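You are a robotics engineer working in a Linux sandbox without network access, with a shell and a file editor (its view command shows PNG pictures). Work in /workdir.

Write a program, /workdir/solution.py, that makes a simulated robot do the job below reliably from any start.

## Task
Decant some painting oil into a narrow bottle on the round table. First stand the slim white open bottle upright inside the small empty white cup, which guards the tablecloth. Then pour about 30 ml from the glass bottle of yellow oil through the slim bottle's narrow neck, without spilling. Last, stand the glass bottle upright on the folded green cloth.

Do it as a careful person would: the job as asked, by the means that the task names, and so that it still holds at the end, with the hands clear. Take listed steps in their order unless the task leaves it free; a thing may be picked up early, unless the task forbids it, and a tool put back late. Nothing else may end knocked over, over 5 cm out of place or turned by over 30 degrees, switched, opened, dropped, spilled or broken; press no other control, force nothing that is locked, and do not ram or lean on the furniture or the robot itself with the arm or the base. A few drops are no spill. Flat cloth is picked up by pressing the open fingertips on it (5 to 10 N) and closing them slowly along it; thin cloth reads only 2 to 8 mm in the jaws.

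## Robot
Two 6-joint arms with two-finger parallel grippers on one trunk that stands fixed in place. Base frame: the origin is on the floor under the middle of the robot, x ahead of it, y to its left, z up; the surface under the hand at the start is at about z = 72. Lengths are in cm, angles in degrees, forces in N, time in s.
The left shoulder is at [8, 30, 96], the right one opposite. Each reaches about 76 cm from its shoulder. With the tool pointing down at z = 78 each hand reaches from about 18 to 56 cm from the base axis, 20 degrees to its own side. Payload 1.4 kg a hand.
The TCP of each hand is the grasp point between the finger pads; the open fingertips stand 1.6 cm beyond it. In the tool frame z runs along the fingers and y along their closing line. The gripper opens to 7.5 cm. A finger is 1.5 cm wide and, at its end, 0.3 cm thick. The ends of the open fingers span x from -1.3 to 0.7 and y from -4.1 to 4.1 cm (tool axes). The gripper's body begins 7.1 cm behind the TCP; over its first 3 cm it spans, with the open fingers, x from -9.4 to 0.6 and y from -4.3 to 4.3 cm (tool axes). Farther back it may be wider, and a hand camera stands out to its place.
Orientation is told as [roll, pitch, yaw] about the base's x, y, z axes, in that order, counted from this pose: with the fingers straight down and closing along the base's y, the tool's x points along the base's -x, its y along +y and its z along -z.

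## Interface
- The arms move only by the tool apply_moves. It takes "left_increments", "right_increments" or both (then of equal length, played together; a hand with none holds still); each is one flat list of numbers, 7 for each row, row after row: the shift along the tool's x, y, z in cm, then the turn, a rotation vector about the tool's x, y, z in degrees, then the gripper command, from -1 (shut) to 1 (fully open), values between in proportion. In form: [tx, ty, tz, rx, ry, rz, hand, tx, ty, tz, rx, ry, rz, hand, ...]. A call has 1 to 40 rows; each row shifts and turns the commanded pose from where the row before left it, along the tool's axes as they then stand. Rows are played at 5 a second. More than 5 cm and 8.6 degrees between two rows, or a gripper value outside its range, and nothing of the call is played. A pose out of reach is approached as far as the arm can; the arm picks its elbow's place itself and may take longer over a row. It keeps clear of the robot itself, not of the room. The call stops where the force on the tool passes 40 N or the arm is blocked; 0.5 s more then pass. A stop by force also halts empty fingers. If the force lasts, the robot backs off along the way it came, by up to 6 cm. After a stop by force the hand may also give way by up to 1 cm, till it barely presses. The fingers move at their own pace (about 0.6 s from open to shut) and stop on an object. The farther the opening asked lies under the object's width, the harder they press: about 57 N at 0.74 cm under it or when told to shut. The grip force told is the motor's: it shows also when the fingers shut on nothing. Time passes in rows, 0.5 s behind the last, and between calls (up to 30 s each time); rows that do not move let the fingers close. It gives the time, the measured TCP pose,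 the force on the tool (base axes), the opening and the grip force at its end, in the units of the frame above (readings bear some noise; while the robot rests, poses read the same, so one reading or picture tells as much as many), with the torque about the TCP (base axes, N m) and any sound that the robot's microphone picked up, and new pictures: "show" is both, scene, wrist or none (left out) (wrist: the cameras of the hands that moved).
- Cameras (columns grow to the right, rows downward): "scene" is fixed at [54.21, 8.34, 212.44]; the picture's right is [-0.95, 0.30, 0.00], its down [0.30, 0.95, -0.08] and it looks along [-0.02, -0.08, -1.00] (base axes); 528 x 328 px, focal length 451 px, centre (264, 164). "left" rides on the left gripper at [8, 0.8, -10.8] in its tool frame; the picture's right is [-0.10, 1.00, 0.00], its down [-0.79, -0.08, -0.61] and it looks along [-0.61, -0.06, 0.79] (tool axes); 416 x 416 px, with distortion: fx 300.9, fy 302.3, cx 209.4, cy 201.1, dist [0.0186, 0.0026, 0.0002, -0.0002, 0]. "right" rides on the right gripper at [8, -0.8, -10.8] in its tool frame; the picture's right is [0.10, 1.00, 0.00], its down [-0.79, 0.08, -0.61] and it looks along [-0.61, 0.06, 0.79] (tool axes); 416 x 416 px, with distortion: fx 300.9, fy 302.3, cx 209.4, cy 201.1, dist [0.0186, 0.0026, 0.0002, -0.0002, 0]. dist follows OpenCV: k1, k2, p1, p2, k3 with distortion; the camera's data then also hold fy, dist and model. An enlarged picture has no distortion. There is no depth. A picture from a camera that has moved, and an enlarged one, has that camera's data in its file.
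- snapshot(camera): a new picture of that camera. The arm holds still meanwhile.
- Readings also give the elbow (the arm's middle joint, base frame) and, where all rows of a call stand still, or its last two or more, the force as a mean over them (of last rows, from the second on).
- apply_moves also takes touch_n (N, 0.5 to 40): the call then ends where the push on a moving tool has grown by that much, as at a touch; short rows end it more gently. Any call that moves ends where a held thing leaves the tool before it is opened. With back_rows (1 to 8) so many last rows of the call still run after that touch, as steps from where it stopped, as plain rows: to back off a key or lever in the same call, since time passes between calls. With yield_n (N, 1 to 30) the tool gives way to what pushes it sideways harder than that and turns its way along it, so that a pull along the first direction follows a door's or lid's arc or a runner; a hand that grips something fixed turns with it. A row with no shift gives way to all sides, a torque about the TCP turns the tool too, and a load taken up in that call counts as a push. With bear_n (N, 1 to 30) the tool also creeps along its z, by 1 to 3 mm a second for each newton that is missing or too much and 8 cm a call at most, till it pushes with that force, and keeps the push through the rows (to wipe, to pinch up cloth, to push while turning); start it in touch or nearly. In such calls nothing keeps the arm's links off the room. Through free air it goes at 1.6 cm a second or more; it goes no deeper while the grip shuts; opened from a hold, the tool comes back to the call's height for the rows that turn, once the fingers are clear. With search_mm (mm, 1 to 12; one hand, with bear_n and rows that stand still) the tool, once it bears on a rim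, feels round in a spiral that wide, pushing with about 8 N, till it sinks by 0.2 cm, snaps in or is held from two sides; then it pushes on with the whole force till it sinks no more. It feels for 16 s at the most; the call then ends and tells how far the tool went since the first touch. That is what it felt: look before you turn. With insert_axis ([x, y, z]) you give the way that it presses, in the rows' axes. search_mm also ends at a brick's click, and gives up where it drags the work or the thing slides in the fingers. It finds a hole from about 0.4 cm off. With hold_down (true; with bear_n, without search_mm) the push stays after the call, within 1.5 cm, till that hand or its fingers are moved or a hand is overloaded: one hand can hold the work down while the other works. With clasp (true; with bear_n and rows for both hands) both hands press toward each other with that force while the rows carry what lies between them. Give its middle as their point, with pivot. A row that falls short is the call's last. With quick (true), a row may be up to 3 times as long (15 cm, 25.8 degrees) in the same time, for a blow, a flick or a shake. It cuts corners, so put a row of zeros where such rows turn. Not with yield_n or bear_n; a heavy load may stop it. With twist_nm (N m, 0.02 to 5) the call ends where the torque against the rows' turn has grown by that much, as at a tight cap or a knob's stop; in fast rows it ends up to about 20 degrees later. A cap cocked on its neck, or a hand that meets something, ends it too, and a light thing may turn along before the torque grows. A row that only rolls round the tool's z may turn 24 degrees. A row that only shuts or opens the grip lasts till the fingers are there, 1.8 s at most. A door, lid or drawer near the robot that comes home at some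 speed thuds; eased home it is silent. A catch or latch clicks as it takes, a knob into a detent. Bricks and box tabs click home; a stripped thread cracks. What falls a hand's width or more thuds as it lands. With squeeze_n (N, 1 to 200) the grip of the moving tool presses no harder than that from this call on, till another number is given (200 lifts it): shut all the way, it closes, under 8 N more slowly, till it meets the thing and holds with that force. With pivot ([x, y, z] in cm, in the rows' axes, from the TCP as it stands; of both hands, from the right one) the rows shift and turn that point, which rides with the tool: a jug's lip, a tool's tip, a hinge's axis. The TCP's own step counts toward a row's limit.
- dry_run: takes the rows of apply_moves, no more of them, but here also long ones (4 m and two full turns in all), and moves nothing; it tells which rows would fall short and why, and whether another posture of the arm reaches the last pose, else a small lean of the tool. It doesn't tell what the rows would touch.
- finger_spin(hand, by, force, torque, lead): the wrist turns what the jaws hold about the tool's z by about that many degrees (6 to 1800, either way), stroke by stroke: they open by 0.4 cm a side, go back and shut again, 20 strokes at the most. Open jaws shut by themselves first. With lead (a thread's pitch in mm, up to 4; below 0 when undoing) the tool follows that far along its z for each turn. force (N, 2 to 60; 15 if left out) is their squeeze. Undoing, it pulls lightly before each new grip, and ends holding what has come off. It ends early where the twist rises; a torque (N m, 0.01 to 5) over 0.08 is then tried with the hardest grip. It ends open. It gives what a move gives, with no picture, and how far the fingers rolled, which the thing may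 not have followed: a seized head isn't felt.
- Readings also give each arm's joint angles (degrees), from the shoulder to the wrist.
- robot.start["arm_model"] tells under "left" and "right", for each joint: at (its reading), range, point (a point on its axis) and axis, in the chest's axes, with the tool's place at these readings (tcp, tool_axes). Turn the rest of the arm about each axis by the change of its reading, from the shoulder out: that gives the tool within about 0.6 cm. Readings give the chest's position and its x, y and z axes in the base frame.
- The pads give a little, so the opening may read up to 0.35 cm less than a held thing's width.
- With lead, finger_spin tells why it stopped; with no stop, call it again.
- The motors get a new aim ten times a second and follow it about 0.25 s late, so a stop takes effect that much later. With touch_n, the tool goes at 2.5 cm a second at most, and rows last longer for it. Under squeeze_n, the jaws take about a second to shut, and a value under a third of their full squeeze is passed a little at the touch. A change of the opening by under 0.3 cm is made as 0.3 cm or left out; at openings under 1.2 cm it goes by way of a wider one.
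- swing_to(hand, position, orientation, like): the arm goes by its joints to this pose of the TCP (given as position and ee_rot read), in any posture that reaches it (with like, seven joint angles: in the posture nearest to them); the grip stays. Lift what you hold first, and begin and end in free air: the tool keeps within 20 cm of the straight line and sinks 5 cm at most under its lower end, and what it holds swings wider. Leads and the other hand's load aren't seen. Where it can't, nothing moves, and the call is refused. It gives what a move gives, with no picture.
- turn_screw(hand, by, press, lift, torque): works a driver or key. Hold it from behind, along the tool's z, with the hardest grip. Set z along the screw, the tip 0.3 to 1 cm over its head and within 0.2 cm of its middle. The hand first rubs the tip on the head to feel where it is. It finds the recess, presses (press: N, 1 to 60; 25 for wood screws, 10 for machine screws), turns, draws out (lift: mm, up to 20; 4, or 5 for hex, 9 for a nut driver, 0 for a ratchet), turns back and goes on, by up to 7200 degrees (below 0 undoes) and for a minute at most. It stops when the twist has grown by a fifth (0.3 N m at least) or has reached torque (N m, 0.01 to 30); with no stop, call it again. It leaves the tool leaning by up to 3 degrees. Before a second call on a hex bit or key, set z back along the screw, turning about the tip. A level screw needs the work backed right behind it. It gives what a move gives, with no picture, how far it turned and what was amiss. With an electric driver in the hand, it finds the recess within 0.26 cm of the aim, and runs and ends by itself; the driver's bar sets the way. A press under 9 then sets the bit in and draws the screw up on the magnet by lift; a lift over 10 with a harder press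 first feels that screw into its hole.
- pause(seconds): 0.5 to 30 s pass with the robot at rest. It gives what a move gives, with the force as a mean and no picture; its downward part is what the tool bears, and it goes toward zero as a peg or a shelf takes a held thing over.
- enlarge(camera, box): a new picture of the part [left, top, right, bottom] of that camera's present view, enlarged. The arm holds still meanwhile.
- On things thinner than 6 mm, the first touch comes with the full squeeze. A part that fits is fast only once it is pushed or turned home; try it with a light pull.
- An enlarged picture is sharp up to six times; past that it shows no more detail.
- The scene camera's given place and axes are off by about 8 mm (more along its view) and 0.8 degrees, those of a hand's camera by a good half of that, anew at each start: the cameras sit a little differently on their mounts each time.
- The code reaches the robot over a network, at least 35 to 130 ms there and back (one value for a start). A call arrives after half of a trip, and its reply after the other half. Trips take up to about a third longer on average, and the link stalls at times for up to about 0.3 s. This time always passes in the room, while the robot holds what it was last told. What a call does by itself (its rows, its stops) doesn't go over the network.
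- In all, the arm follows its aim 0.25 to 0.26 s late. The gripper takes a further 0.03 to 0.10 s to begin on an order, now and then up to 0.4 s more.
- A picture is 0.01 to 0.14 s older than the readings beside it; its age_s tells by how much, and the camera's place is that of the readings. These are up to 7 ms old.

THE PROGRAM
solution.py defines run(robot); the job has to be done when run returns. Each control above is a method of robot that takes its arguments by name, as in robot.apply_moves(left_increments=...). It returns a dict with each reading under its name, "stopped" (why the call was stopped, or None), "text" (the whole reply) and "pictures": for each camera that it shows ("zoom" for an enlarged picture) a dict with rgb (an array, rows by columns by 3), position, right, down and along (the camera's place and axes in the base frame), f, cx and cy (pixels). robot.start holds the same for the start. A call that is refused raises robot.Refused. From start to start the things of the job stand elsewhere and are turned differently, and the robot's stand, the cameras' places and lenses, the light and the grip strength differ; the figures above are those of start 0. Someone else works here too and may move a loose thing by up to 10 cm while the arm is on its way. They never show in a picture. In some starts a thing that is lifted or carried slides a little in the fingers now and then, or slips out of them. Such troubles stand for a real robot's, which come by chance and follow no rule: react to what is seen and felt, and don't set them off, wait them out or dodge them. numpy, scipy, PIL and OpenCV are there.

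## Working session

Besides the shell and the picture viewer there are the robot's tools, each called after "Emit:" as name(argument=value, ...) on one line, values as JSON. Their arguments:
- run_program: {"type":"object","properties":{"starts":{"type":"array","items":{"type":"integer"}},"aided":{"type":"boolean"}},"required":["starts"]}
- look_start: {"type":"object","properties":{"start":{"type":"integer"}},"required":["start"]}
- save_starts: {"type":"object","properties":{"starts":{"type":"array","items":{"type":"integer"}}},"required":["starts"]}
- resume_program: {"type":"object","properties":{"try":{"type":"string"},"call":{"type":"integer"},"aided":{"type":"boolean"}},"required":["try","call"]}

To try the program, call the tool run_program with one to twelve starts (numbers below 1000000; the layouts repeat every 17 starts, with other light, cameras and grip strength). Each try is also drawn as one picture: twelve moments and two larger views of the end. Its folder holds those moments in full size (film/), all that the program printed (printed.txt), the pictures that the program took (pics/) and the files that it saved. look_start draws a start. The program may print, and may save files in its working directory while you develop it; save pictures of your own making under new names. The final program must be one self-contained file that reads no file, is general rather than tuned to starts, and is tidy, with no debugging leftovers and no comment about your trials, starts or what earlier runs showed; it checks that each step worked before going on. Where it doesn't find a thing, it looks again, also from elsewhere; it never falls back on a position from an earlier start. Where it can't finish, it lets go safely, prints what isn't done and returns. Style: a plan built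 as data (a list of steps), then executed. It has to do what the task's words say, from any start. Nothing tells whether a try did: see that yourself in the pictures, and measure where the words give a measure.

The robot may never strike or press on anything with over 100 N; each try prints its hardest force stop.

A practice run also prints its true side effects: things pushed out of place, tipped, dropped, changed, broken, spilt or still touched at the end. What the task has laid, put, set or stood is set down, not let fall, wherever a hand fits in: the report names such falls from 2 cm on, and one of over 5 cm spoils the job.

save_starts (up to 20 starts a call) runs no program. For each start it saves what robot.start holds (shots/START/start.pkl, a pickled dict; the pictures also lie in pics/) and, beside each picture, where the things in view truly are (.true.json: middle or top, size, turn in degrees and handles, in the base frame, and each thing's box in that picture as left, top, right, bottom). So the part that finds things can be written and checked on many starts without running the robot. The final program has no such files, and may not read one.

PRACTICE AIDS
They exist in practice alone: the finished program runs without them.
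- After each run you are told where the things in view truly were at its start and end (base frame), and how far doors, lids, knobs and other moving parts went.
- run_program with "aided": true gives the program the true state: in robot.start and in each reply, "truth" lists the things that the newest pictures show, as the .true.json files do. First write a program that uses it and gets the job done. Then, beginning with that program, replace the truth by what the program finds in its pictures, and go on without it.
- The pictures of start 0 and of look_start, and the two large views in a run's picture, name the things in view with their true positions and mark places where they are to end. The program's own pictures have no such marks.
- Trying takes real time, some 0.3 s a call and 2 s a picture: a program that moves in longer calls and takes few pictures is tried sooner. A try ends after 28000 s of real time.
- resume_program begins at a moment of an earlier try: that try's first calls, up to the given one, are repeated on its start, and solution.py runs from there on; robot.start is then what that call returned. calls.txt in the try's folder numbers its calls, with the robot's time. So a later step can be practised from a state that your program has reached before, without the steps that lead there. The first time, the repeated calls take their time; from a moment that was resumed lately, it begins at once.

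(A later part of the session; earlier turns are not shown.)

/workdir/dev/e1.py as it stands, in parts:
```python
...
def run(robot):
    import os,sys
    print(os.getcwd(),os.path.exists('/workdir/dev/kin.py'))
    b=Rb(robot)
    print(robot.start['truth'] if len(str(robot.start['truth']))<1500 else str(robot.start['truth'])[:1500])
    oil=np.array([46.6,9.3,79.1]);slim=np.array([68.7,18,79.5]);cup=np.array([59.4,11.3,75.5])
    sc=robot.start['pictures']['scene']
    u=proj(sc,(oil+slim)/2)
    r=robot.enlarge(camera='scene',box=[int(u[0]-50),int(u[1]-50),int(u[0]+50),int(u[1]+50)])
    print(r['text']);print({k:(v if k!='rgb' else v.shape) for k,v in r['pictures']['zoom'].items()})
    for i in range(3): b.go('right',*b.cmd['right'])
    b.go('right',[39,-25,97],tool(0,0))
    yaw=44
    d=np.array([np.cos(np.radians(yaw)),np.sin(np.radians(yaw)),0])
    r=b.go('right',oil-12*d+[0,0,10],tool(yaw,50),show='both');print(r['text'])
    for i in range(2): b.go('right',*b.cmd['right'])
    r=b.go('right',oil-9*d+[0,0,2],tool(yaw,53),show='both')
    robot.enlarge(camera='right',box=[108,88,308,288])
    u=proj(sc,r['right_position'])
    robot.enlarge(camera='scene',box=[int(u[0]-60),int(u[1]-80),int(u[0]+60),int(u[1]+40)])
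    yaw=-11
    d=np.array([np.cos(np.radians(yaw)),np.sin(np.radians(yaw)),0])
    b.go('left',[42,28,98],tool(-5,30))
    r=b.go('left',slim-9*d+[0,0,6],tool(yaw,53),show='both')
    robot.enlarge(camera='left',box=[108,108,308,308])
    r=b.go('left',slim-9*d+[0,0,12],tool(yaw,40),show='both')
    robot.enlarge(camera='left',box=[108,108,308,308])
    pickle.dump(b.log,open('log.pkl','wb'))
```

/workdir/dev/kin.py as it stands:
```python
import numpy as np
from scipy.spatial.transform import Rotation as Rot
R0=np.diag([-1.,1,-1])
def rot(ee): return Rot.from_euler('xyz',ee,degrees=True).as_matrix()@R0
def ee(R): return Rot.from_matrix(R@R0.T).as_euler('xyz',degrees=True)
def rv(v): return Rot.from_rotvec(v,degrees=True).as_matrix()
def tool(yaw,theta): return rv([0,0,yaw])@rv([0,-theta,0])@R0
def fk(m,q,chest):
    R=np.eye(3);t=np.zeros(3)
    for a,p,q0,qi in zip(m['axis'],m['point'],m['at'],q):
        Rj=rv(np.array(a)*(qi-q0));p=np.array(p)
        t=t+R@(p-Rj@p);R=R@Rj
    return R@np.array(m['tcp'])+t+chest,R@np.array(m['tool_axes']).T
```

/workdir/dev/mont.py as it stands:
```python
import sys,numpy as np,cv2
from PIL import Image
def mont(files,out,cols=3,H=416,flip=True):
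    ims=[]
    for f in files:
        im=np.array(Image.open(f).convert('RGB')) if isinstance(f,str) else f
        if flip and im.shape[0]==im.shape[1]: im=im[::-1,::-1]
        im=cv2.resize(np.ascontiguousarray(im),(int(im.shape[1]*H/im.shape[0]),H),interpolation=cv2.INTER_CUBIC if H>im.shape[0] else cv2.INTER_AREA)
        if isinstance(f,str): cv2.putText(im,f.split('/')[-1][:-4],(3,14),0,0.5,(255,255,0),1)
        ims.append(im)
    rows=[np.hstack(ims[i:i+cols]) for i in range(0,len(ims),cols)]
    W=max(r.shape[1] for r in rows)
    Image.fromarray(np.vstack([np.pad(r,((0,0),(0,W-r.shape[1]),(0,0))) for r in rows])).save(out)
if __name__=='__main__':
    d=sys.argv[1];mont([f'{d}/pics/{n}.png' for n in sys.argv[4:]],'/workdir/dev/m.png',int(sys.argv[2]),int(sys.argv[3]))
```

View /workdir/dev/m.png

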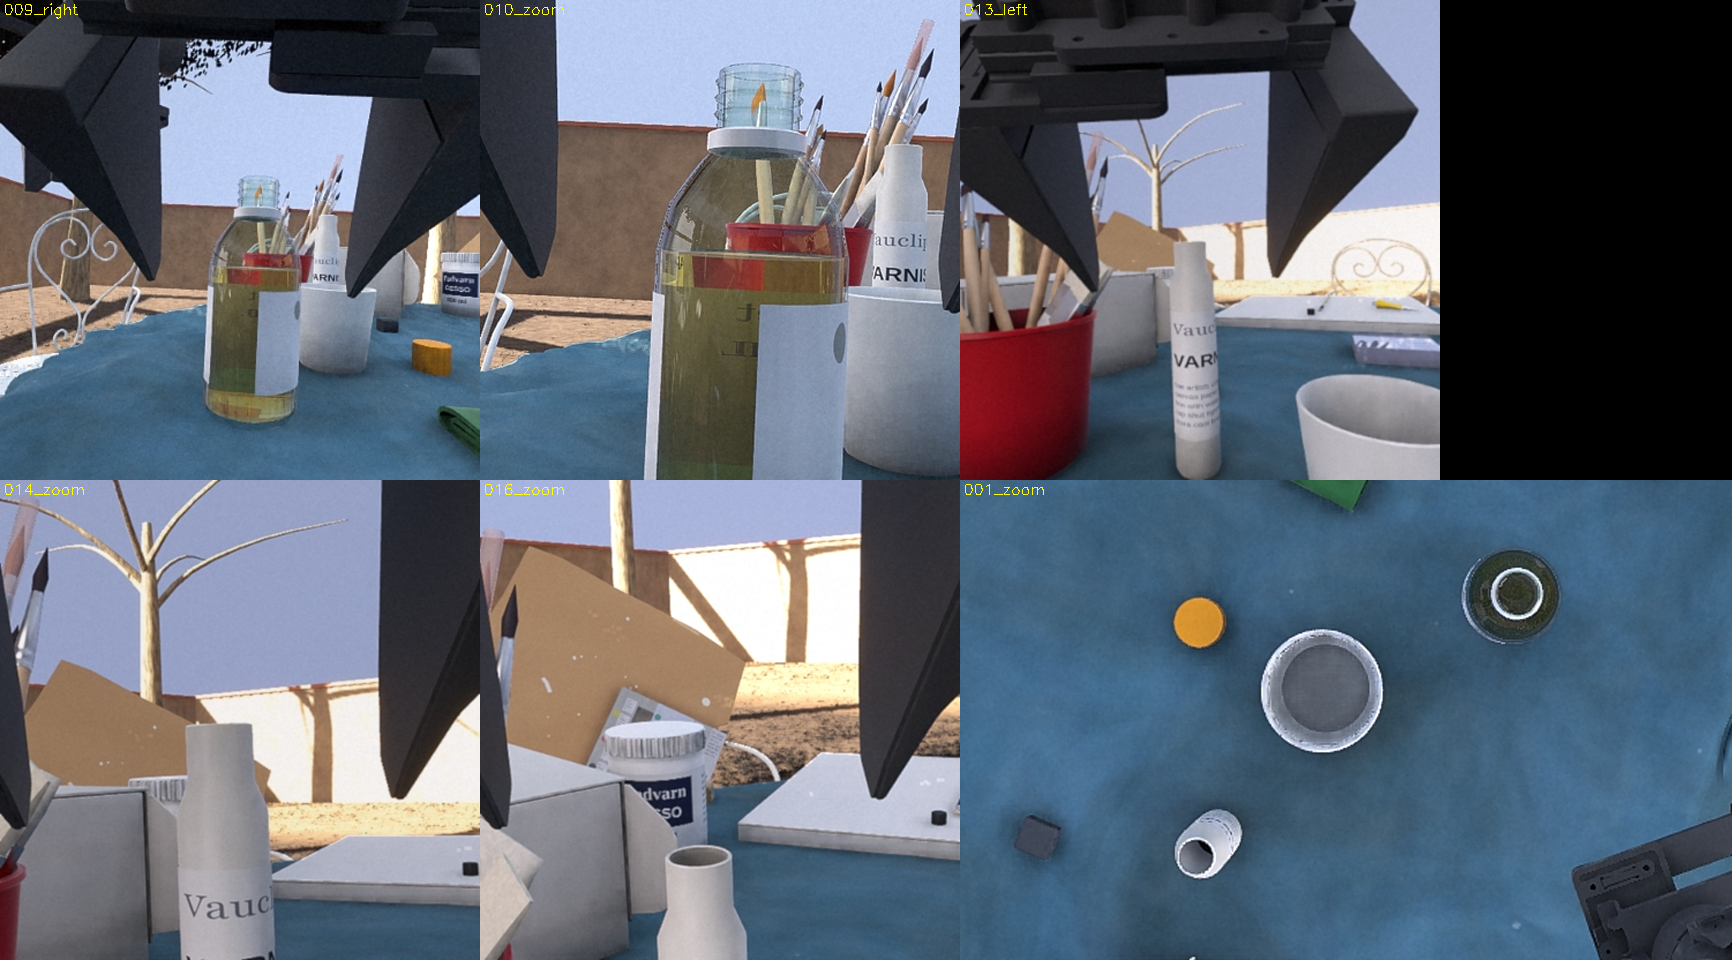

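```bash
cd /workdir; cat >> dev/kin.py <<'E'
UP=np.array([0,0,1.])
def unit(v): return np.asarray(v,float)/np.linalg.norm(v)
def heading(a): return np.array([np.cos(np.radians(a)),np.sin(np.radians(a)),0])
def logr(R): return Rot.from_matrix(R).as_rotvec(degrees=True)
class Kin:
    def __init__(s,start,h):
        m=start['arm_model'][h];P=np.array(m['point'])+start['chest position'];A=np.array(m['axis']);q=m['at']
        s.base=np.array([P[0][0],P[0][1],P[1][2]]);s.off=np.linalg.norm((P[1]-P[0])[:2])
        s.sign=np.sign(A[0][2])
        W=P[6]+A[6]*((P[5]-P[6])@A[6])
        s.L=[np.linalg.norm(P[3]-P[1]),np.linalg.norm(P[4]-P[3]),np.linalg.norm(W-P[4])]
        d=P[4]-P[3];s.bend=np.degrees(np.arctan2(np.hypot(d[0],d[1]),d[2]))-q[1]-q[3]
        s.w=np.array(m['tool_axes'])@(W-np.array(m['tcp'])-start['chest position'])
    def ik(s,p,R):
        W=p+R@s.w-s.base;psi=np.arctan2(W[1],W[0]);r=np.array([np.cos(psi),np.sin(psi),0]);n=np.cross(UP,r)
        z=R[:,2];d=unit(z-(z@n)*n);f4=np.degrees(np.arctan2(d@r,d[2]))%360
        x=np.cross(n,d);roll=np.arctan2(R[:,0]@np.cross(z,x),R[:,0]@x)
        v=W-s.off*r-s.L[2]*d;D=np.linalg.norm(v);a,b=s.L[:2]
        e=np.arccos(np.clip((D*D-a*a-b*b)/(2*a*b),-1,1))
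        q2=np.degrees(np.arctan2(v@r,v[2])-np.arctan2(b*np.sin(e),a+b*np.cos(e)));q3=np.degrees(e)-s.bend
        return np.array([np.degrees(psi),q2,q3,f4-q2-q3,np.degrees(np.arcsin(z@n)),np.degrees(roll)]),a+b-D
    def fk(s,q):
        r=heading(q[0]);n=np.cross(UP,r)
        D=lambda a: np.sin(np.radians(a))*r+np.cos(np.radians(a))*UP
        d=D(q[1]+q[2]+q[3])
        W=s.base+s.off*r+s.L[0]*D(q[1])+s.L[1]*D(q[1]+q[2]+s.bend)+s.L[2]*d
        z=np.cos(np.radians(q[4]))*d+np.sin(np.radians(q[4]))*n;x=np.cross(n,d)
        R=np.stack([x,np.cross(z,x),z],1)@rv([0,0,q[5]])
        return W-R@s.w,R
    def canon(s,q): return np.array([s.sign*q[0],q[1],q[3],q[4],s.sign*(90-q[5]),s.sign*q[6]])
def proj(c,p):
    d=np.array(p)-c['position'];z=d@c['along']
    return np.stack([c['cx']+c['f']*(d@c['right'])/z,c['cy']+c.get('fy',c['f'])*(d@c['down'])/z],-1)
E
cat > dev/rb.py <<'E'
import pickle,numpy as np
from kin import *
np.set_printoptions(suppress=True,linewidth=200,precision=2)
class Rb:
    def __init__(s,robot):
        s.r=robot;s.last=robot.start;s.log=[]
        s.cmd={h:s.read(h) for h in('left','right')}
        s.g={'left':1,'right':1};s.k={h:Kin(robot.start,h) for h in s.g};s.truth={};s.note(robot.start);s.quiet=False
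    def note(s,r,tag=''):
        for t in r.get('truth') or []:
            if 'centre' in t: s.truth[t['name']]=t
        r=dict(r);r['tag']=tag;r['cmd']=dict(s.cmd);s.log.append(r)
    def T(s,n): return [t for k,t in s.truth.items() if k.startswith(n)][0]
    def P(s,n): return np.array(s.T(n)['centre'])
    def read(s,h): return np.array(s.last[h+'_position']),rot(s.last[h+'_ee_rot'])
    def path(s,h,poses,show='none',rest=0,tag='',**kw):
        p0,Ra=s.cmd[h];rows=[]
        for p,R in poses:
            rows.append(list(Ra.T@(p-p0))+list(logr(Ra.T@R))+[s.g[h]]);p0,Ra=p,R
        rows+=[[0,0,0,0,0,0,s.g[h]]]*rest
        for i in range(0,len(rows),40):
            r=s.r.apply_moves(**{h+'_increments':[float(x) for row in rows[i:i+40] for x in row]},show=show if i+40>=len(rows) else 'none',**kw)
        s.cmd[h]=(p0,Ra);s.last=r;s.note(r,tag)
        qc,m=s.k[h].ik(p0,Ra);qa=s.k[h].canon(r[h+'_joint angles'])
        if not s.quiet: print(len(s.log)-1,tag,h[0],'t',r['clock'],'err',(np.array(r[h+'_position'])-p0),'F',r[h+'_ft_force'],'q',qa.round(0),'dq',(qa-qc).round(1),'op',r[h+'_opening'],r['stopped'] or '')
        return r
    def go(s,h,p,R,step=3,ang=7,**kw):
        p0,Ra=s.cmd[h];p=np.array(p,float);w=logr(Ra.T@R)
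        n=max(1,int(np.ceil(max(np.linalg.norm(p-p0)/step,np.linalg.norm(w)/ang))))
        return s.path(h,[(p0+(p-p0)*i/n,Ra@rv(w*i/n)) for i in range(1,n+1)],**kw)
    def zoom(s,cam,p,half,tag=''):
        c=s.cam(cam);u=proj(c,p);asp=528/328 if cam=='scene' else 1
        W,H=(528,328) if cam=='scene' else (416,416)
        u=np.clip(u,[half*asp,half],[W-half*asp,H-half])
        r=s.r.enlarge(camera=cam,box=[int(u[0]-half*asp),int(u[1]-half),int(u[0]+half*asp),int(u[1]+half)]);s.note(r,tag);return r
    def cam(s,cam):
        c=dict(s.r.start['pictures'][cam])
        if cam=='scene': return c
        p0,Ra=np.array(s.r.start[cam+'_position']),rot(s.r.start[cam+'_ee_rot']);p,R=s.read(cam)
        c['position']=p+R@Ra.T@(c['position']-p0)
        for k in('right','down','along'): c[k]=R@Ra.T@c[k]
        return c
    def snap(s,cam,tag=''):
        r=s.r.snapshot(camera=cam);s.note(r,tag);return r
    def save(s): pickle.dump(s.log,open('log.pkl','wb'))
E
cat > dev/e2.py <<'E'
from rb import *
def run(robot):
    b=Rb(robot)
    try: main(b)
    finally: b.save()
def az(b,h,p):
    d=p-b.k[h].base;return np.degrees(np.arctan2(d[1],d[0]))
def tr(b,n):
    t=b.T(n);print('   TRUE',n,t['centre'],t['yaw'],t['tilt'],t['foot_top_z'])
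def main(b):
    oil,slim,cup,cloth=[b.P(n) for n in('linseed','empty var','mixing','folded')]
    h='left';yaw=az(b,h,slim);d=heading(yaw);g=np.array([*slim[:2],83.5]);R=tool(yaw,60)
    b.go(h,[42,28,98],tool(-5,30))
    b.go(h,g-8*d+8*UP,R)
    b.go(h,g-8*d,R,show='wrist')
    b.go(h,g,R,step=1.5,show='both')
    b.g[h]=-1;b.path(h,[],rest=6,squeeze_n=20,show='wrist',tag='grip');tr(b,'empty')
    b.go(h,g+10*UP,R,step=1.5,show='both',tag='lift');tr(b,'empty')
    yaw=az(b,h,cup);d=heading(yaw);R=tool(yaw,60);g=np.array([*cup[:2],93.5])
    b.go(h,g,R,step=1.5,show='both',tag='over');tr(b,'empty')
    g[:2]+=(cup-b.P('empty'))[:2]
    b.go(h,g-8*UP,R,step=1.5,show='both',tag='in');tr(b,'empty')
    r=b.go(h,g-11*UP,R,step=0.3,show='wrist',tag='down',touch_n=3);tr(b,'empty')
    b.cmd[h]=b.read(h)
    b.path(h,[],rest=2,tag='still')
    b.g[h]=1;b.path(h,[],rest=4,show='wrist',tag='open');tr(b,'empty')
    p=b.cmd[h][0]
    b.go(h,p-9*d+2*UP,R,show='both');tr(b,'empty')
    slim=b.P('empty');mouth=np.array([*slim[:2],87.4])
    b.go(h,mouth-13*d+3*UP,tool(yaw,40),show='wrist')
    h='right';yaw=az(b,h,oil);d=heading(yaw);g=np.array([*oil[:2],79.0]);R=tool(yaw,62)
    b.go(h,[39,-25,97],tool(10,20))
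    b.go(h,g-9*d+12*UP,R)
    b.go(h,g-9*d+UP,R,show='wrist')
    b.go(h,g,R,step=1.5,show='both')
    b.g[h]=-1;b.path(h,[],rest=6,show='wrist',tag='grip');tr(b,'lins')
    p,Rr=b.read(h);ax=Rr.T@UP;cen=Rr.T@(b.P('lins')-p);print(ax,cen)
    b.go(h,g+10*UP,R,step=1.5,show='both',tag='lift');tr(b,'lins')
    yaw=az(b,h,mouth)-5;d=heading(yaw);u=heading(yaw+90)
    def pose(t,lip):
        Rt=rv(-d*t)@tool(yaw,62);a=rv(-d*t)@UP;o=rv(-d*t)@u
        c=lip-7.15*a-1.25*o
        return c-Rt@cen,Rt
    def lipnow():
        p,Rr=b.read(h);a=Rr@ax;o=unit(a*(a@UP)-UP);return b.P('lins')+7.15*a+1.25*o
    lip=mouth+1.5*UP-0.3*u
    b.go(h,*pose(0,lip-7*u+7*UP),step=2,show='both');tr(b,'lins')
    b.path(h,[pose(t,lip+(3*UP-5*u)*(1-t/55)*1.4+2*UP*t/55) for t in range(5,56,5)],show='both',tag='55');tr(b,'lins')
    corr=np.zeros(3)
    for t in (60,60,63,66,68,70,72,74,76,78,80,80,82,82,70,50):
        b.go(h,*pose(t,lip+corr),step=0.5,ang=2,show='none',tag=str(t))
        b.zoom('left',mouth+UP-2*u,90);b.snap('right');tr(b,'lins');e=lip-lipnow();print('   lip err',e);corr+=0.7*e
        if t==74: b.zoom('scene',mouth,40)
    b.path(h,[pose(t,lip+(3*UP-5*u)*(1-t/55)*1.4+2*UP*t/55) for t in range(45,-1,-5)],show='both',tag='0');tr(b,'lins')
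    b.snap('left')
E
cat > solution.py <<'E'
import sys;sys.path.insert(0,'/workdir/dev')
from e2 import run
E
python3 - <<'E'
import sys,pickle;sys.path.insert(0,'/workdir/dev')
from kin import *
L=pickle.load(open('/workdir/runs/002_start0/log.pkl','rb'));s=pickle.load(open('/workdir/shots/0/start.pkl','rb'))
for h in('left','right'):
    k=Kin(s,h);print(k.__dict__)
    for r in L[5::3]:
        q=k.canon(r[h+'_joint angles']);p,R=k.fk(q)
        print((p-r[h+'_position']).round(2),(k.ik(np.array(r[h+'_position']),rot(r[h+'_ee_rot']))[0]-q).round(2))
E
```

```text
{'base': array([ 6.01, 30.  , 95.99]), 'off': np.float64(2.0), 'sign': np.float64(-1.0), 'L': [np.float64(26.39903407323837), np.float64(25.22644049405306), np.float64(7.396754614913413)], 'bend': np.float64(-13.76245625252875), 'w': array([-4.39829781e+00, -7.50997640e-04, -1.66372118e+01])}
[0.02 0.02 0.01] [-0.03 -0.05  0.09 -0.05 -0.   -0.03]
[-0.01 -0.01 -0.05] [ 0.01 -0.07 -0.01 -0.01  0.   -0.03]
{'base': array([  6.01, -30.  ,  95.99]), 'off': np.float64(2.000024999843752), 'sign': np.float64(1.0), 'L': [np.float64(26.403738371677605), np.float64(25.220271608370915), np.float64(7.4048680632450985)], 'bend': np.float64(-13.759081698749497), 'w': array([-4.39298004e+00,  3.57854173e-03, -1.66314695e+01])}
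[-0.01  0.03 -0.03] [-0.03 -0.1   0.12 -0.13  0.01 -0.01]
[ 0.05 -0.04  0.  ] [ 0.05 -0.01  0.02 -0.02  0.06  0.03]
```

Emit:
run_program(starts=[15], aided=true)

```text
start 15: the program crashed; ended at 59 s after 71 calls; force stops 0; side effects: oil bottle is still touched; picture: runs/003_start15/film.png
truly, at the start (base frame, cm): empty varnish bottle middle [65.5, 15.2, 79.5], turned -127.0 degrees; mixing cup top [61.4, 6.1, 72.4], turned 122.0 degrees; linseed oil bottle middle [49.5, 0.4, 79.1], turned 160.0 degrees; folded cleaning cloth middle [58.4, -16.3, 73.0], turned 169.0 degrees; water tub middle [53.9, -44.8, 78.2], turned -153.0 degrees; white bottle cap middle [37.5, -2.1, 73.1], turned -135.0 degrees; paint tube middle [68.8, -34.4, 72.7], turned 130.0 degrees; mixing cup middle [61.4, 6.1, 75.5], turned 122.0 degrees; paint tube middle [70.3, -36.1, 72.7], turned 130.0 degrees; tube cap middle [72.4, -31.4, 73.1], turned 130.0 degrees; paint tube middle [71.9, -37.9, 72.7], turned 130.0 degrees; narrow white paintbrush middle [76.3, 25.2, 79.2], turned -157.0 degrees; paint tube middle [73.2, -39.8, 72.7], turned 130.0 degrees; red brush pot middle [77.3, 26.7, 77.0], turned -135.0 degrees; wide orange flat paintbrush middle [79.6, 32.3, 83.9], turned -107.0 degrees; paint tube middle [75.0, -41.4, 72.7], turned 130.0 degrees
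truly, at the end (base frame, cm): empty varnish bottle middle [60.4, 8.9, 79.9], turned -144.0 degrees; mixing cup top [60.7, 8.6, 72.4], turned 116.0 degrees; linseed oil bottle middle [61.8, 2.7, 82.1], turned 148.0 degrees; folded cleaning cloth middle [58.4, -16.3, 73.0], turned 169.0 degrees; mixing cup middle [60.7, 8.6, 75.5], turned 116.0 degrees; orange bottle cap middle [69.3, 1.4, 73.2], turned -135.0 degrees; white bottle cap middle [37.5, -2.1, 73.1], turned -135.0 degrees; dark putty eraser middle [83.1, 11.3, 72.9]; narrow white paintbrush middle [76.3, 25.2, 79.2], turned -157.0 degrees; black round paintbrush middle [81.2, 22.6, 84.4], turned -153.0 degrees; wide white paintbrush middle [79.3, 25.3, 79.3], turned -138.0 degrees; fine round paintbrush middle [81.4, 23.7, 83.2], turned -130.0 degrees; red brush pot middle [77.3, 26.7, 77.0], turned -135.0 degrees; brown round paintbrush middle [81.8, 24.1, 82.8], turned -130.0 degrees; capped round paintbrush middle [82.5, 24.1, 85.7], turned -147.0 degrees; orange round paintbrush middle [82.7, 26.2, 84.0], turned -142.0 degrees
UE lins [63.6, -0.6, 83.2] 158.0 38 [75.1, 91.3]
   lip err [-0.31  1.63  0.82]
53 80 r t 50.6 err [  1.04 -12.02 -10.03] F [-3.2, -2.2, -1.1] q [ 34.  58.  75. -14. -21. -31.] dq [-14.5 -22.9  43.9   1.   26.8  45. ] op 5.71 
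   TRUE lins [63.6, -0.6, 83.2] 158.0 38 [75.1, 91.3]
   lip err [-0.31  1.63  0.82]
56 80 r t 51.5 err [  1.26 -13.15 -10.61] F [-3.5, -2.6, -0.7] q [ 34.  58.  75. -14. -21. -31.] dq [-15.4 -30.8  61.5  -8.8  27.7  44.9] op 5.71 
   TRUE lins [63.6, -0.6, 83.2] 158.0 38 [75.1, 91.3]
   lip err [-0.31  1.63  0.82]
59 82 r t 52.5 err [  1.47 -14.27 -11.42] F [-2.9, -2.0, -1.1] q [ 34.  58.  75. -14. -21. -31.] dq [-16.3 -30.6  61.5  -7.8  28.8  47.5] op 5.71 
   TRUE lins [63.6, -0.6, 83.2] 158.0 38 [75.1, 91.3]
   lip err [-0.31  1.63  0.82]
62 82 r t 53.4 err [  1.69 -15.41 -12.  ] F [-3.2, -2.0, -2.7] q [ 34.  58.  75. -14. -21. -31.] dq [-17.1 -30.   61.5  -8.5  29.6  47.4] op 5.71 
   TRUE lins [63.6, -0.6, 83.2] 158.0 38 [75.1, 91.3]
   lip err [-0.31  1.63  0.82]
65 70 r t 55.6 err [  1.32 -15.29 -11.66] F [-6.0, -3.0, -3.6] q [ 34.  57.  73.  -9. -17. -20.] dq [-17.8 -27.5  59.3 -14.6  32.5  40.7] op 5.71 
   TRUE lins [62.8, 0.9, 82.8] 154.0 28 [74.5, 91.0]
   lip err [-0.2   0.93  0.32]
68 50 r t 58.3 err [  0.89 -14.72 -10.41] F [4.6, 3.5, -6.0] q [33. 57. 72. -5. -7. -4.] dq [-19.  -24.8  57.7 -23.6  36.2  32.8] op 5.71 
   TRUE lins [61.8, 2.7, 82.1] 148.0 10 [74.4, 89.7]
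   lip err [-1.01  0.98 -0.04]
Traceback (most recent call last):
  File "/workdir/dev/e2.py", line 4, in run
    try: main(b)
         ~~~~^^^
  File "/workdir/dev/e2.py", line 54, in main
    b.path(h,[pose(t,lip+(3*UP-5*u)*(1-t/55)*1.4+2*UP*t/55) for t in range(45,-1,-5)],show='both',tag='0');tr(b,'lins')
    ~~~~~~^^^^^^^^^^^^^^^^^^^^^^^^^^^^^^^^^^^^^^^^^^^^^^^^^^^^^^^^^^^^^^^^^^^^^^^^^^^^^^^^^^^^^^^^^^^^^^^^
  File "/workdir/dev/rb.py", line 22, in path
    r=s.r.apply_moves(**{h+'_increments':[float(x) for row in rows[i:i+40] for x in row]},show=show if i+40>=len(rows) else 'none',**kw)
Refused: row 1 steps farther than a row can; nothing moved
```

```bash
cd /workdir; head -48 runs/003_start15/printed.txt | cut -c1-260; python3 -c "
import pickle
L=pickle.load(open('runs/003_start15/log.pkl','rb'))
for i,r in enumerate(L[:27]):
    ls=[l for l in r['text'].split('\n') if not l.startswith(('left_','right_','clock','chest'))]
    print(i,ls)
" | cut -c1-400; ls runs/003_start15/pics | grep png | tr '\n' ' '
```

```text
1  l t 1.6 err [ 0.03  0.13 -0.11] F [4.0, 1.2, 1.1] q [ -3.   2. 105.  43.  -0.   2.] dq [ 0.   0.4 -0.3  0.3  0.5 -0.3] op 7.51 
2  l t 3.6 err [-0.38  0.09  0.18] F [-7.2, 2.1, 0.5] q [-14.  24. 110. -13.   0.  -0.] dq [ 0.1 -0.8  0.2  1.2  0.1 -0.3] op 7.51 
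3  l t 4.8 err [ 0.18 -0.2   0.76] F [-0.1, 0.2, 2.7] q [-14.  34. 114. -29.   0.  -0.] dq [-0.2 -0.8 -0.5  1.   0.2 -0.3] op 7.51 
4  l t 6.5 err [-0.06 -0.17  0.63] F [-6.0, 1.4, 0.9] q [-14.  48.  90. -18.   0.  -0.] dq [-0.2 -0.9  0.6 -0.4  0.2 -0.3] op 7.51 
5 grip l t 11.6 err [-0.03 -0.29  0.62] F [-2.7, 1.7, 0.8] q [-14.  48.  90. -18.   0.  -0.] dq [-0.3 -0.8  0.4 -0.4  0.3 -0.3] op 2.93 
   TRUE empty [65.6, 15.3, 79.5] -127.0 1 [72.0, 87.0]
6 lift l t 14.2 err [-0.42 -0.03 -1.65] F [1.0, -0.3, -3.2] q [-14.  40.  83.  -1.   0.  -0.] dq [-0.1  0.9  1.1 -0.4  0.2 -0.1] op 2.93 
   TRUE empty [64.9, 15.5, 87.1] -127.0 3 [79.5, 94.7]
7 over l t 16.2 err [ 0.03  0.11 -1.09] F [-0.5, 0.2, -1.3] q [-23.  38.  85.  -1.  -0.  -0.] dq [ 0.1  1.3 -0.6  0.7 -0.1 -0.2] op 2.93 
   TRUE empty [61.2, 6.4, 87.6] -136.0 2 [80.0, 95.2]
8 in l t 18.0 err [-0.14  0.08  0.53] F [0.4, 0.0, 1.5] q [-24.  44.  91. -15.   0.  -0.] dq [ 0.1 -0.9  0.1  0.9 -0.1 -0.2] op 2.93 
   TRUE empty [61.5, 6.3, 81.3] -136.0 1 [73.8, 88.8]
9 down l t 19.2 err [-0.18  0.15  2.96] F [0.6, 0.2, 0.0] q [-24.  45.  91. -15.   0.  -0.] dq [ 0.1 -4.1 -0.8  5.4 -0.1 -0.2] op 2.93 stopped in row 3 (left hand): the force on the tool changed by as much as was asked; the commanded pose now lies on the row's
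   TRUE empty [61.4, 6.3, 80.7] -136.0 2 [73.1, 88.2]
10 still l t 20.2 err [0. 0. 0.] F [1.2, 0.1, -0.7] q [-24.  45.  91. -15.   0.  -0.] dq [-0.1 -0.  -0.   0.   0.1 -0.1] op 2.93 
11 open l t 22.0 err [ 0.   -0.02  0.  ] F [-1.0, -0.1, 0.0] q [-24.  45.  91. -15.   0.  -0.] dq [-0.1 -0.  -0.   0.   0.1  0. ] op 7.51 
   TRUE empty [61.2, 6.3, 79.9] -134.0 0 [72.4, 87.4]
12  l t 23.4 err [ 0.27 -0.18 -0.27] F [6.6, -2.3, -2.2] q [-24.  27. 117. -24.   0.  -0.] dq [ 0.   1.  -1.2  0.5 -0.1 -0.2] op 7.51 
   TRUE empty [61.2, 6.3, 79.9] -134.0 0 [72.4, 87.4]
13  l t 24.6 err [-0.09  0.02 -0.72] F [-0.7, 0.7, -1.6] q [-23.  22. 104.  14.  -0.   0.] dq [-0.   0.6  0.6 -0.8  0.1 -0. ] op 7.51 
14  r t 26.0 err [ 0.3  -0.28 -0.1 ] F [5.8, 0.0, 2.0] q [  8.   6. 101.  54.   0.  -1.] dq [-0.5  1.1 -1.1  0.6  0.   0.1] op 7.51 
15  r t 28.2 err [-0.04 -0.04  0.61] F [0.4, -0.7, 2.1] q [ 35.   6. 136. -25.   0.   0.] dq [-0.  -1.  -0.   0.5  0.1  0.4] op 7.51 
16  r t 29.5 err [ 0.45 -0.16  0.58] F [-0.8, 0.3, 4.1] q [ 34.  30. 141. -54.   1.   0.] dq [-0.7 -0.9 -0.3  0.6  0.7  0. ] op 7.51 
17  r t 31.5 err [-0.02  0.12  0.56] F [-2.8, -2.2, 3.8] q [ 35.  42. 118. -43.   1.   0.] dq [-0.1 -0.8  0.4 -0.3  0.7  0. ] op 7.51 
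18 grip r t 33.5 err [-0.03  0.18  0.59] F [-3.3, -2.9, 2.7] q [ 35.  42. 118. -43.   1.   0.] dq [-0.  -0.8  0.3 -0.2  0.7  0.1] op 5.71 
   TRUE lins [50.1, 0.1, 79.2] 154.0 0 [72.0, 86.3]
[-0.89  0.01 -0.46] [ 0.23 -0.76  0.39]
19 lift r t 35.5 err [-1.44 -0.92 -3.39] F [0.6, -0.6, -7.3] q [ 35.  29. 116. -21.   0.   0.] dq [-0.   2.   1.6  2.   0.3  0.1] op 5.71 
   TRUE lins [48.6, -1.1, 85.0] 154.0 6 [77.5, 92.6]
20  r t 37.8 err [-1.43 -0.55 -2.21] F [-9.1, -3.6, -2.3] q [26. 51. 74. -3.  2. -1.] dq [ 0.2 -0.2  2.3  2.1  0.1 -0.1] op 5.71 
   TRUE lins [63.6, -1.5, 86.4] 147.0 5 [78.9, 93.9]
21 55 r t 40.2 err [-0.73 -1.42 -3.46] F [-4.4, -2.6, -0.7] q [ 34.  57.  75. -14. -21. -31.] dq [-3.7 -2.8  1.7 11.5 10.8 17.3] op 5.71 
   TRUE lins [63.6, -0.7, 83.2] 158.0 38 [75.1, 91.4]
22 60 r t 41.0 err [-0.87 -1.17 -1.98] F [-4.5, -3.2, -0.4] q [ 34.  57.  75. -14. -21. -31.] dq [-4.  -6.1  1.8 16.9 12.6 22.8] op 5.71 
   TRUE lins [63.6, -0.7, 83.2] 158.0 38 [75.1, 91.4]
   lip err [-0.32  1.72  0.82]
25 60 r t 42.0 err [-0.64 -2.37 -2.56] F [-4.4, -3.7, -1.1] q [ 34.  57.  75. -14. -21. -31.] dq [-5.1 -6.6  4.4 14.6 13.7 22.4] op 5.71 
   TRUE lins [63.6, -0.6, 83.2] 158.0 38 [75.1, 91.4]
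   lip err [-0.32  1.62  0.82]
28 63 r t 42.9 err [-0.49 -3.37 -3.46] F [-3.6, -3.6, -0.8] q [ 34.  57.  75. -14. -21. -31.] dq [-6.3 -7.6  7.  14.2 15.6 25.5] op 5.71 
   TRUE lins [63.6, -0.6, 83.2] 158.0 38 [75.1, 91.4]
   lip err [-0.32  1.62  0.82]
31 66 r t 43.9 err [-0.33 -4.38 -4.36] F [-4.1, -2.8, -1.8] q [ 34.  57.  75. -14. -21. -31.] dq [-7.5 -8.7  9.8 13.7 17.4 28.7] op 5.71 
   TRUE lins [63.6, -0.6, 83.2] 158.0 38 [75.1, 91.4]
   lip err [-0.32  1.62  0.82]
34 68 r t 44.8 err [-0.14 -5.45 -5.16] F [-3.6, -3.7, -1.3] q [ 34.  57.  75. -14. -21. -31.] dq [-8.6 -9.8 12.9 12.6 18.9 30.8] op 5.71 
   TRUE lins [63.6, -0.6, 83.2] 158.0 38 [75.1, 91.4]
   lip err [-0.31  1.63  0.82]
0 []
1 ["left joints allow a turn about the tool's z of: [120.0, -120.0]"]
2 ["left joints allow a turn about the tool's z of: [120.0, -120.0]"]
3 ["left joints allow a turn about the tool's z of: [120.0, -120.0]"]
4 ["left joints allow a turn about the tool's z of: [120.0, -120.0]"]
5 ["left joints allow a turn about the tool's z of: [120.0, -120.0]"]
6 ["left joints allow a turn about the tool's z of: [120.0, -120.0]"]
7 ["left joints allow a turn about the tool's z of: [120.0, -120.0]"]
8 ["left joints allow a turn about the tool's z of: [120.0, -120.0]"]
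9 ["left joints allow a turn about the tool's z of: [120.0, -120.0]", "stopped in row 3 (left hand): the force on the tool changed by as much as was asked; the commanded pose now lies on the row's line, as far along as the tool got"]
10 ["left joints allow a turn about the tool's z of: [120.0, -120.0]"]
11 ["left joints allow a turn about the tool's z of: [120.0, -120.0]"]
12 ["left joints allow a turn about the tool's z of: [120.0, -120.0]"]
13 ["left joints allow a turn about the tool's z of: [120.0, -120.0]"]
14 ["right joints allow a turn about the tool's z of: [120.0, -120.0]"]
15 ["right joints allow a turn about the tool's z of: [120.0, -120.0]"]
16 ["right joints allow a turn about the tool's z of: [120.0, -120.0]"]
17 ["right joints allow a turn about the tool's z of: [120.0, -120.0]"]
18 ["right joints allow a turn about the tool's z of: [120.0, -120.0]"]
19 ["right joints allow a turn about the tool's z of: [120.0, -120.0]"]
20 ["right joints allow a turn about the tool's z of: [120.0, -110.0]"]
21 ['right hand out of reach, approached as far as the arm can: row 9 (row 9: the arm would meet the other arm; short by 0.4 cm and 5.0 degrees)', "right joints allow a turn about the tool's z of: [150.0, 0.0]"]
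22 ['right hand out of reach, approached as far as the arm can: row 1 (row 1: the arm would meet the other arm; short by 0.4 cm and 1.0 degrees)', "right joints allow a turn about the tool's z of: [150.0, 0.0]"]
23 ['2.32 times; it has an f, cx and cy of its own']
24 ['taken']
25 ['right hand out of reach, approached as far as the arm can: row 1 (row 1: the arm would meet the other arm; short by 0.4 cm and 0.0 degrees)', "right joints allow a turn about the tool's z of: [150.0, 0.0]"]
26 ['2.32 times; it has an f, cx and cy of its own']
000_left.png 000_right.png 000_scene.png 003_left.png 004_left.png 004_scene.png 005_left.png 007_left.png 007_scene.png 008_left.png 008_scene.png 009_left.png 009_scene.png 010_left.png 012_left.png 013_left.png 013_scene.png 014_left.png 017_right.png 019_right.png 019_scene.png 020_right.png 021_right.png 021_scene.png 022_right.png 022_scene.png 023_right.png 023_scene.png 025_zoom.png 026_right.png 028_zoom.png 029_right.png 031_zoom.png 032_right.png 034_zoom.png 035_right.png 037_zoom.png 038_right.png 041_zoom.png 042_right.png 044_zoom.png 045_right.png 047_zoom.png 048_right.png 049_zoom.png 051_zoom.png 052_right.png 054_zoom.png 055_right.png 057_zoom.png 058_right.png 061_zoom.png 062_right.png 064_zoom.png 065_right.png 067_zoom.png 068_right.png 070_zoom.png 071_right.png 074_zoom.png 075_right.png 
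```

```bash
cd /workdir; python3 dev/mont.py runs/003_start15 4 400 005_left 008_left 009_left 014_left 017_right 020_right 023_right 025_zoom 023_scene 049_zoom
```

```text
(no output)
```

View /workdir/dev/m.png

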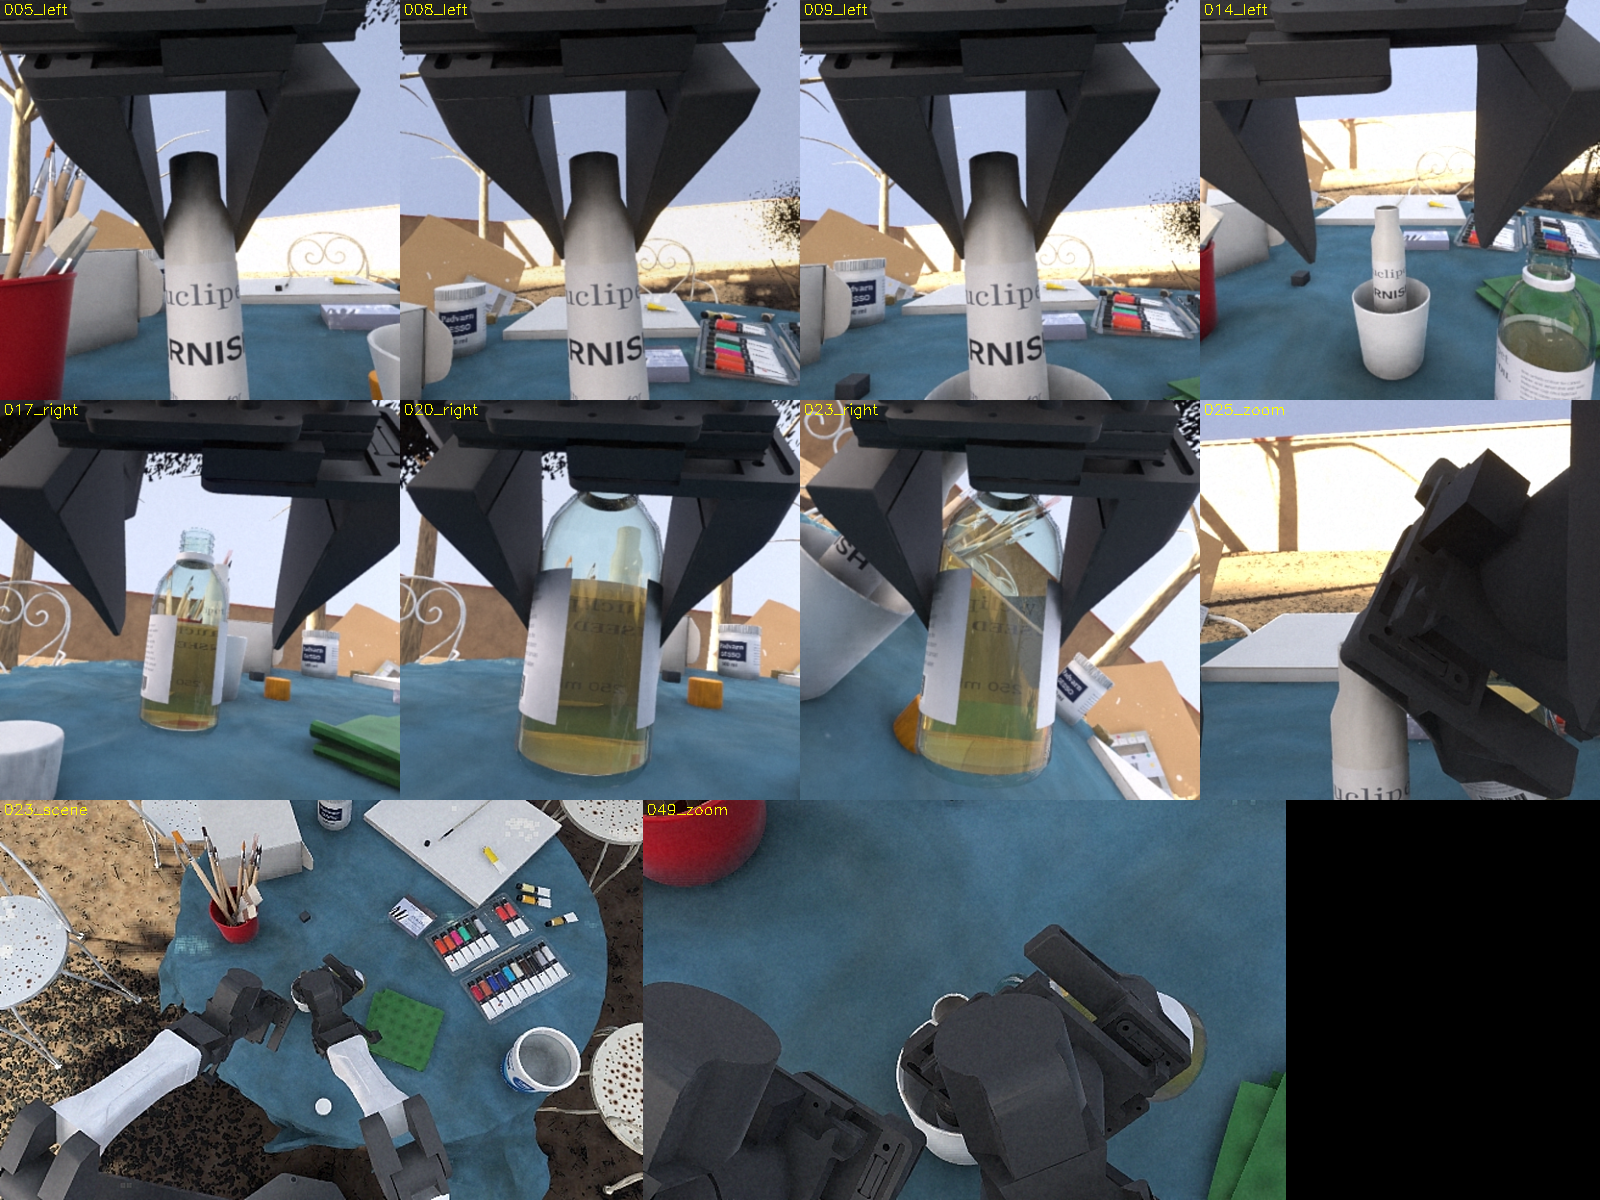

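```bash
cd /workdir; cat > dev/e3.py <<'E'
from rb import *
def run(robot):
    b=Rb(robot)
    try: main(b)
    finally: b.save()
def goq(b,h,q,n=None,**kw):
    q0=b.k[h].ik(*b.cmd[h])[0]
    n=n or int(np.ceil(np.abs(q-q0).max()/3.5))
    return b.path(h,[b.k[h].fk(q0+(q-q0)*i/n) for i in range(1,n+1)],**kw)
def main(b):
    h='right';b.go(h,[39,-25,100],tool(10,30))
    b.go(h,[60,-5,100],tool(25,90),tag='top');b.zoom('scene',b.read(h)[0]-8*heading(25),60,'ztop')
    b.go(h,[60,-5,100],rv(-90*heading(25))@tool(25,90),tag='side');b.zoom('scene',b.read(h)[0]-8*heading(25),60,'zside')
    b.g[h]=0.5
    b.go(h,[60,-5,100],tool(25,90),tag='top');b.zoom('scene',b.read(h)[0]-8*heading(25),60,'ztop')
    b.go(h,[52,-8,100],tool(55,90),tag='front')
    h='left';b.go(h,[42,30,100],tool(-10,30));b.go(h,[44,22,102],tool(-70,53),show='wrist');b.zoom('left',b.read('right')[0]-8*heading(55),120,'zl')
    b.go(h,[42,30,100],tool(-10,30))
    h='right';b.go(h,[58,-8,100],rv(-70*heading(45))@tool(45,70))
    q=b.k[h].ik(*b.cmd[h])[0];b.quiet=True
    for s in [0.3]*8+[0]*2+[-0.3]*14+[0.3]*10+[-2,2,-1,1,0.1,0.1,0.1,0.1]:
        q=q+s;goq(b,h,q,1,tag='fr')
        qa=b.k[h].ik(*b.read(h))[0];print(s,(qa-q).round(2))
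E
sed -i 's/from e2/from e3/' solution.py
```

```text
(no output)
```

Emit:
run_program(starts=[10])

```text
start 10: the program crashed; ended at 49 s after 48 calls; force stops 0; side effects: none; picture: runs/004_start10/film.png
truly, at the start (base frame, cm): empty varnish bottle middle [64.2, 6.5, 79.5], turned -136.0 degrees; mixing cup top [61.1, 17.5, 72.4], turned 125.0 degrees; linseed oil bottle middle [45.4, 2.7, 79.1], turned -47.0 degrees; folded cleaning cloth middle [62.2, -19.8, 73.0], turned 130.0 degrees; water tub middle [53.9, -44.8, 78.2], turned -153.0 degrees; mixing cup middle [61.1, 17.5, 75.5], turned 125.0 degrees; white bottle cap middle [37.5, -2.1, 73.1], turned -135.0 degrees; paint tube middle [68.8, -34.4, 72.7], turned 130.0 degrees; paint tube middle [70.3, -36.1, 72.7], turned 130.0 degrees; tube cap middle [72.4, -31.4, 73.1], turned 130.0 degrees; paint tube middle [71.9, -37.9, 72.7], turned 130.0 degrees; narrow white paintbrush middle [76.3, 25.2, 79.2], turned -157.0 degrees; tube cap middle [73.9, -33.1, 73.1], turned 130.0 degrees; paint tube middle [73.2, -39.8, 72.7], turned 130.0 degrees; tube cap middle [75.5, -34.9, 73.1], turned 130.0 degrees; red brush pot middle [77.3, 26.7, 77.0], turned -135.0 degrees
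truly, at the end (base frame, cm): empty varnish bottle middle [64.2, 6.5, 79.5], turned -136.0 degrees; mixing cup top [61.1, 17.5, 72.4], turned 125.0 degrees; linseed oil bottle middle [45.4, 2.7, 79.1], turned -47.0 degrees; folded cleaning cloth middle [62.2, -19.8, 73.0], turned 130.0 degrees; orange bottle cap middle [69.3, 1.4, 73.2], turned -135.0 degrees; white bottle cap middle [37.5, -2.1, 73.1], turned -135.0 degrees; mixing cup middle [61.1, 17.5, 75.5], turned 125.0 degrees; tube cap middle [72.4, -31.4, 73.1], turned 130.0 degrees; paint tube middle [79.4, -24.7, 72.7], turned 131.0 degrees; narrow white paintbrush middle [76.3, 25.2, 79.2], turned -157.0 degrees; paint tube middle [68.8, -34.4, 72.7], turned 130.0 degrees; tube cap middle [82.9, -21.7, 73.1], turned 131.0 degrees; wide orange flat paintbrush middle [79.6, 32.3, 83.9], turned -107.0 degrees; tube cap middle [73.9, -33.1, 73.1], turned 130.0 degrees; paint tube middle [80.8, -26.7, 72.7], turned 131.0 degrees; paint tube middle [70.3, -36.1, 72.7], turned 130.0 degrees
 0.6  1.   0.5  0. ] op 5.6 
0.3 [-0.15 -0.43  0.23  0.25 -0.14 -0.2 ]
0.3 [-0.05 -0.4  -0.07  0.08 -0.16 -0.41]
0.3 [ 0.05 -0.44 -0.29  0.18 -0.47 -0.45]
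0.3 [-0.01 -0.57  0.04 -0.27 -0.5  -0.34]
0.3 [-0.09 -0.43  0.09 -0.35 -0.31 -0.45]
0.3 [-0.12 -0.42 -0.04 -0.3  -0.29 -0.34]
0.3 [-0.1  -0.49 -0.14 -0.33 -0.43 -0.11]
0.3 [-0.22 -0.74 -0.08 -0.32 -0.16 -0.17]
0 [-0.2  -0.74 -0.07 -0.32 -0.18 -0.17]
0 [-0.19 -0.79 -0.11 -0.14 -0.15 -0.17]
-0.3 [ 0.11 -0.38  0.16  0.27  0.    0.08]
-0.3 [ 0.17 -0.1   0.44  0.15  0.14  0.28]
-0.3 [ 0.17  0.16  0.74 -0.05  0.18  0.39]
-0.3 [0.31 0.51 0.61 0.29 0.22 0.3 ]
-0.3 [0.25 0.69 0.34 0.56 0.13 0.22]
-0.3 [0.18 0.6  0.48 0.58 0.23 0.18]
-0.3 [ 0.4   0.61  0.7   0.63 -0.11  0.04]
-0.3 [ 0.39  0.53  0.65  0.53 -0.2   0.31]
-0.3 [0.36 0.74 0.59 0.15 0.08 0.12]
-0.3 [ 0.43  0.73  0.02  0.6  -0.06  0.19]
-0.3 [ 0.34  0.72  0.21  0.76 -0.09  0.18]
-0.3 [ 0.29  0.89  0.42  0.33 -0.06  0.44]
-0.3 [0.35 0.81 0.72 0.07 0.03 0.08]
-0.3 [0.18 0.61 0.66 0.29 0.08 0.03]
0.3 [ 0.11  0.26  0.42 -0.03 -0.34 -0.07]
0.3 [-0.06 -0.01  0.02  0.03 -0.48 -0.35]
0.3 [-0.35 -0.3  -0.15 -0.32 -0.23 -0.08]
0.3 [-0.25 -0.27 -0.41 -0.43 -0.24 -0.26]
0.3 [-0.25 -0.32 -0.28 -0.57 -0.12 -0.14]
0.3 [-0.16 -0.44 -0.07 -0.52 -0.14 -0.2 ]
0.3 [-0.21 -0.54 -0.34 -0.31 -0.29 -0.17]
0.3 [-0.13 -0.25 -0.38 -0.43 -0.29 -0.23]
0.3 [-0.2  -0.43 -0.29 -0.3  -0.44 -0.19]
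0.3 [-0.12 -0.54 -0.17 -0.39 -0.37 -0.18]
Traceback (most recent call last):
  File "/workdir/dev/e3.py", line 4, in run
    try: main(b)
         ~~~~^^^
  File "/workdir/dev/e3.py", line 22, in main
    q=q+s;goq(b,h,q,1,tag='fr')
          ~~~^^^^^^^^^^^^^^^^^^
  File "/workdir/dev/e3.py", line 9, in goq
    return b.path(h,[b.k[h].fk(q0+(q-q0)*i/n) for i in range(1,n+1)],**kw)
           ~~~~~~^^^^^^^^^^^^^^^^^^^^^^^^^^^^^^^^^^^^^^^^^^^^^^^^^^^^^^^^^
  File "/workdir/dev/rb.py", line 22, in path
    r=s.r.apply_moves(**{h+'_increments':[float(x) for row in rows[i:i+40] for x in row]},show=show if i+40>=len(rows) else 'none',**kw)
Refused: row 1 steps farther than a row can; nothing moved
```

```bash
cd /workdir; ls runs/004_start10/pics | grep png | tr '\n' ' '; cat > dev/grid.py <<'E'
import pickle,cv2
from kin import *
from mont import mont
L=pickle.load(open('/workdir/runs/004_start10/log.pkl','rb'));ims=[];pose=None
for r in L:
    if 'right_position' in r: pose=(np.array(r['right_position']),rot(r['right_ee_rot']))
    if r['tag'] in('ztop','zside'):
        c=r['pictures']['zoom'];p,R=pose
        a,bb=np.meshgrid(np.arange(-27,5,1/25),np.arange(-13,13,1/25))
        P=p+a[...,None]*R[:,2]+(bb[...,None]*R[:,1]-3*R[:,0] if r['tag']=='ztop' else bb[...,None]*R[:,0])
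        u=proj(c,P).astype('f4');im=cv2.remap(c['rgb'],u[...,0],u[...,1],cv2.INTER_CUBIC)
        im=(255*(im/255.)**0.6).astype('u1')
        for z in range(-26,5,2): cv2.line(im,((z+27)*25,0),((z+27)*25,650),(255,255,0) if z==0 else (120,120,0),1);cv2.putText(im,str(z),((z+27)*25,12),0,0.4,(255,0,0))
        for z in range(-12,13,2): cv2.line(im,(0,(z+13)*25),(800,(z+13)*25),(255,255,0) if z==0 else (120,120,0),1);cv2.putText(im,str(z),(0,(z+13)*25),0,0.4,(255,0,0))
        ims.append(im)
    if r['tag']=='zl': ims.append((255*(r['pictures']['zoom']['rgb']/255.)**0.6).astype('u1'))
mont(ims,'/workdir/dev/m.png',2,650)
E
cd dev; python3 grid.py
```

```text
000_left.png 000_right.png 000_scene.png 003_zoom.png 006_zoom.png 008_zoom.png 012_left.png 013_zoom.png 
```

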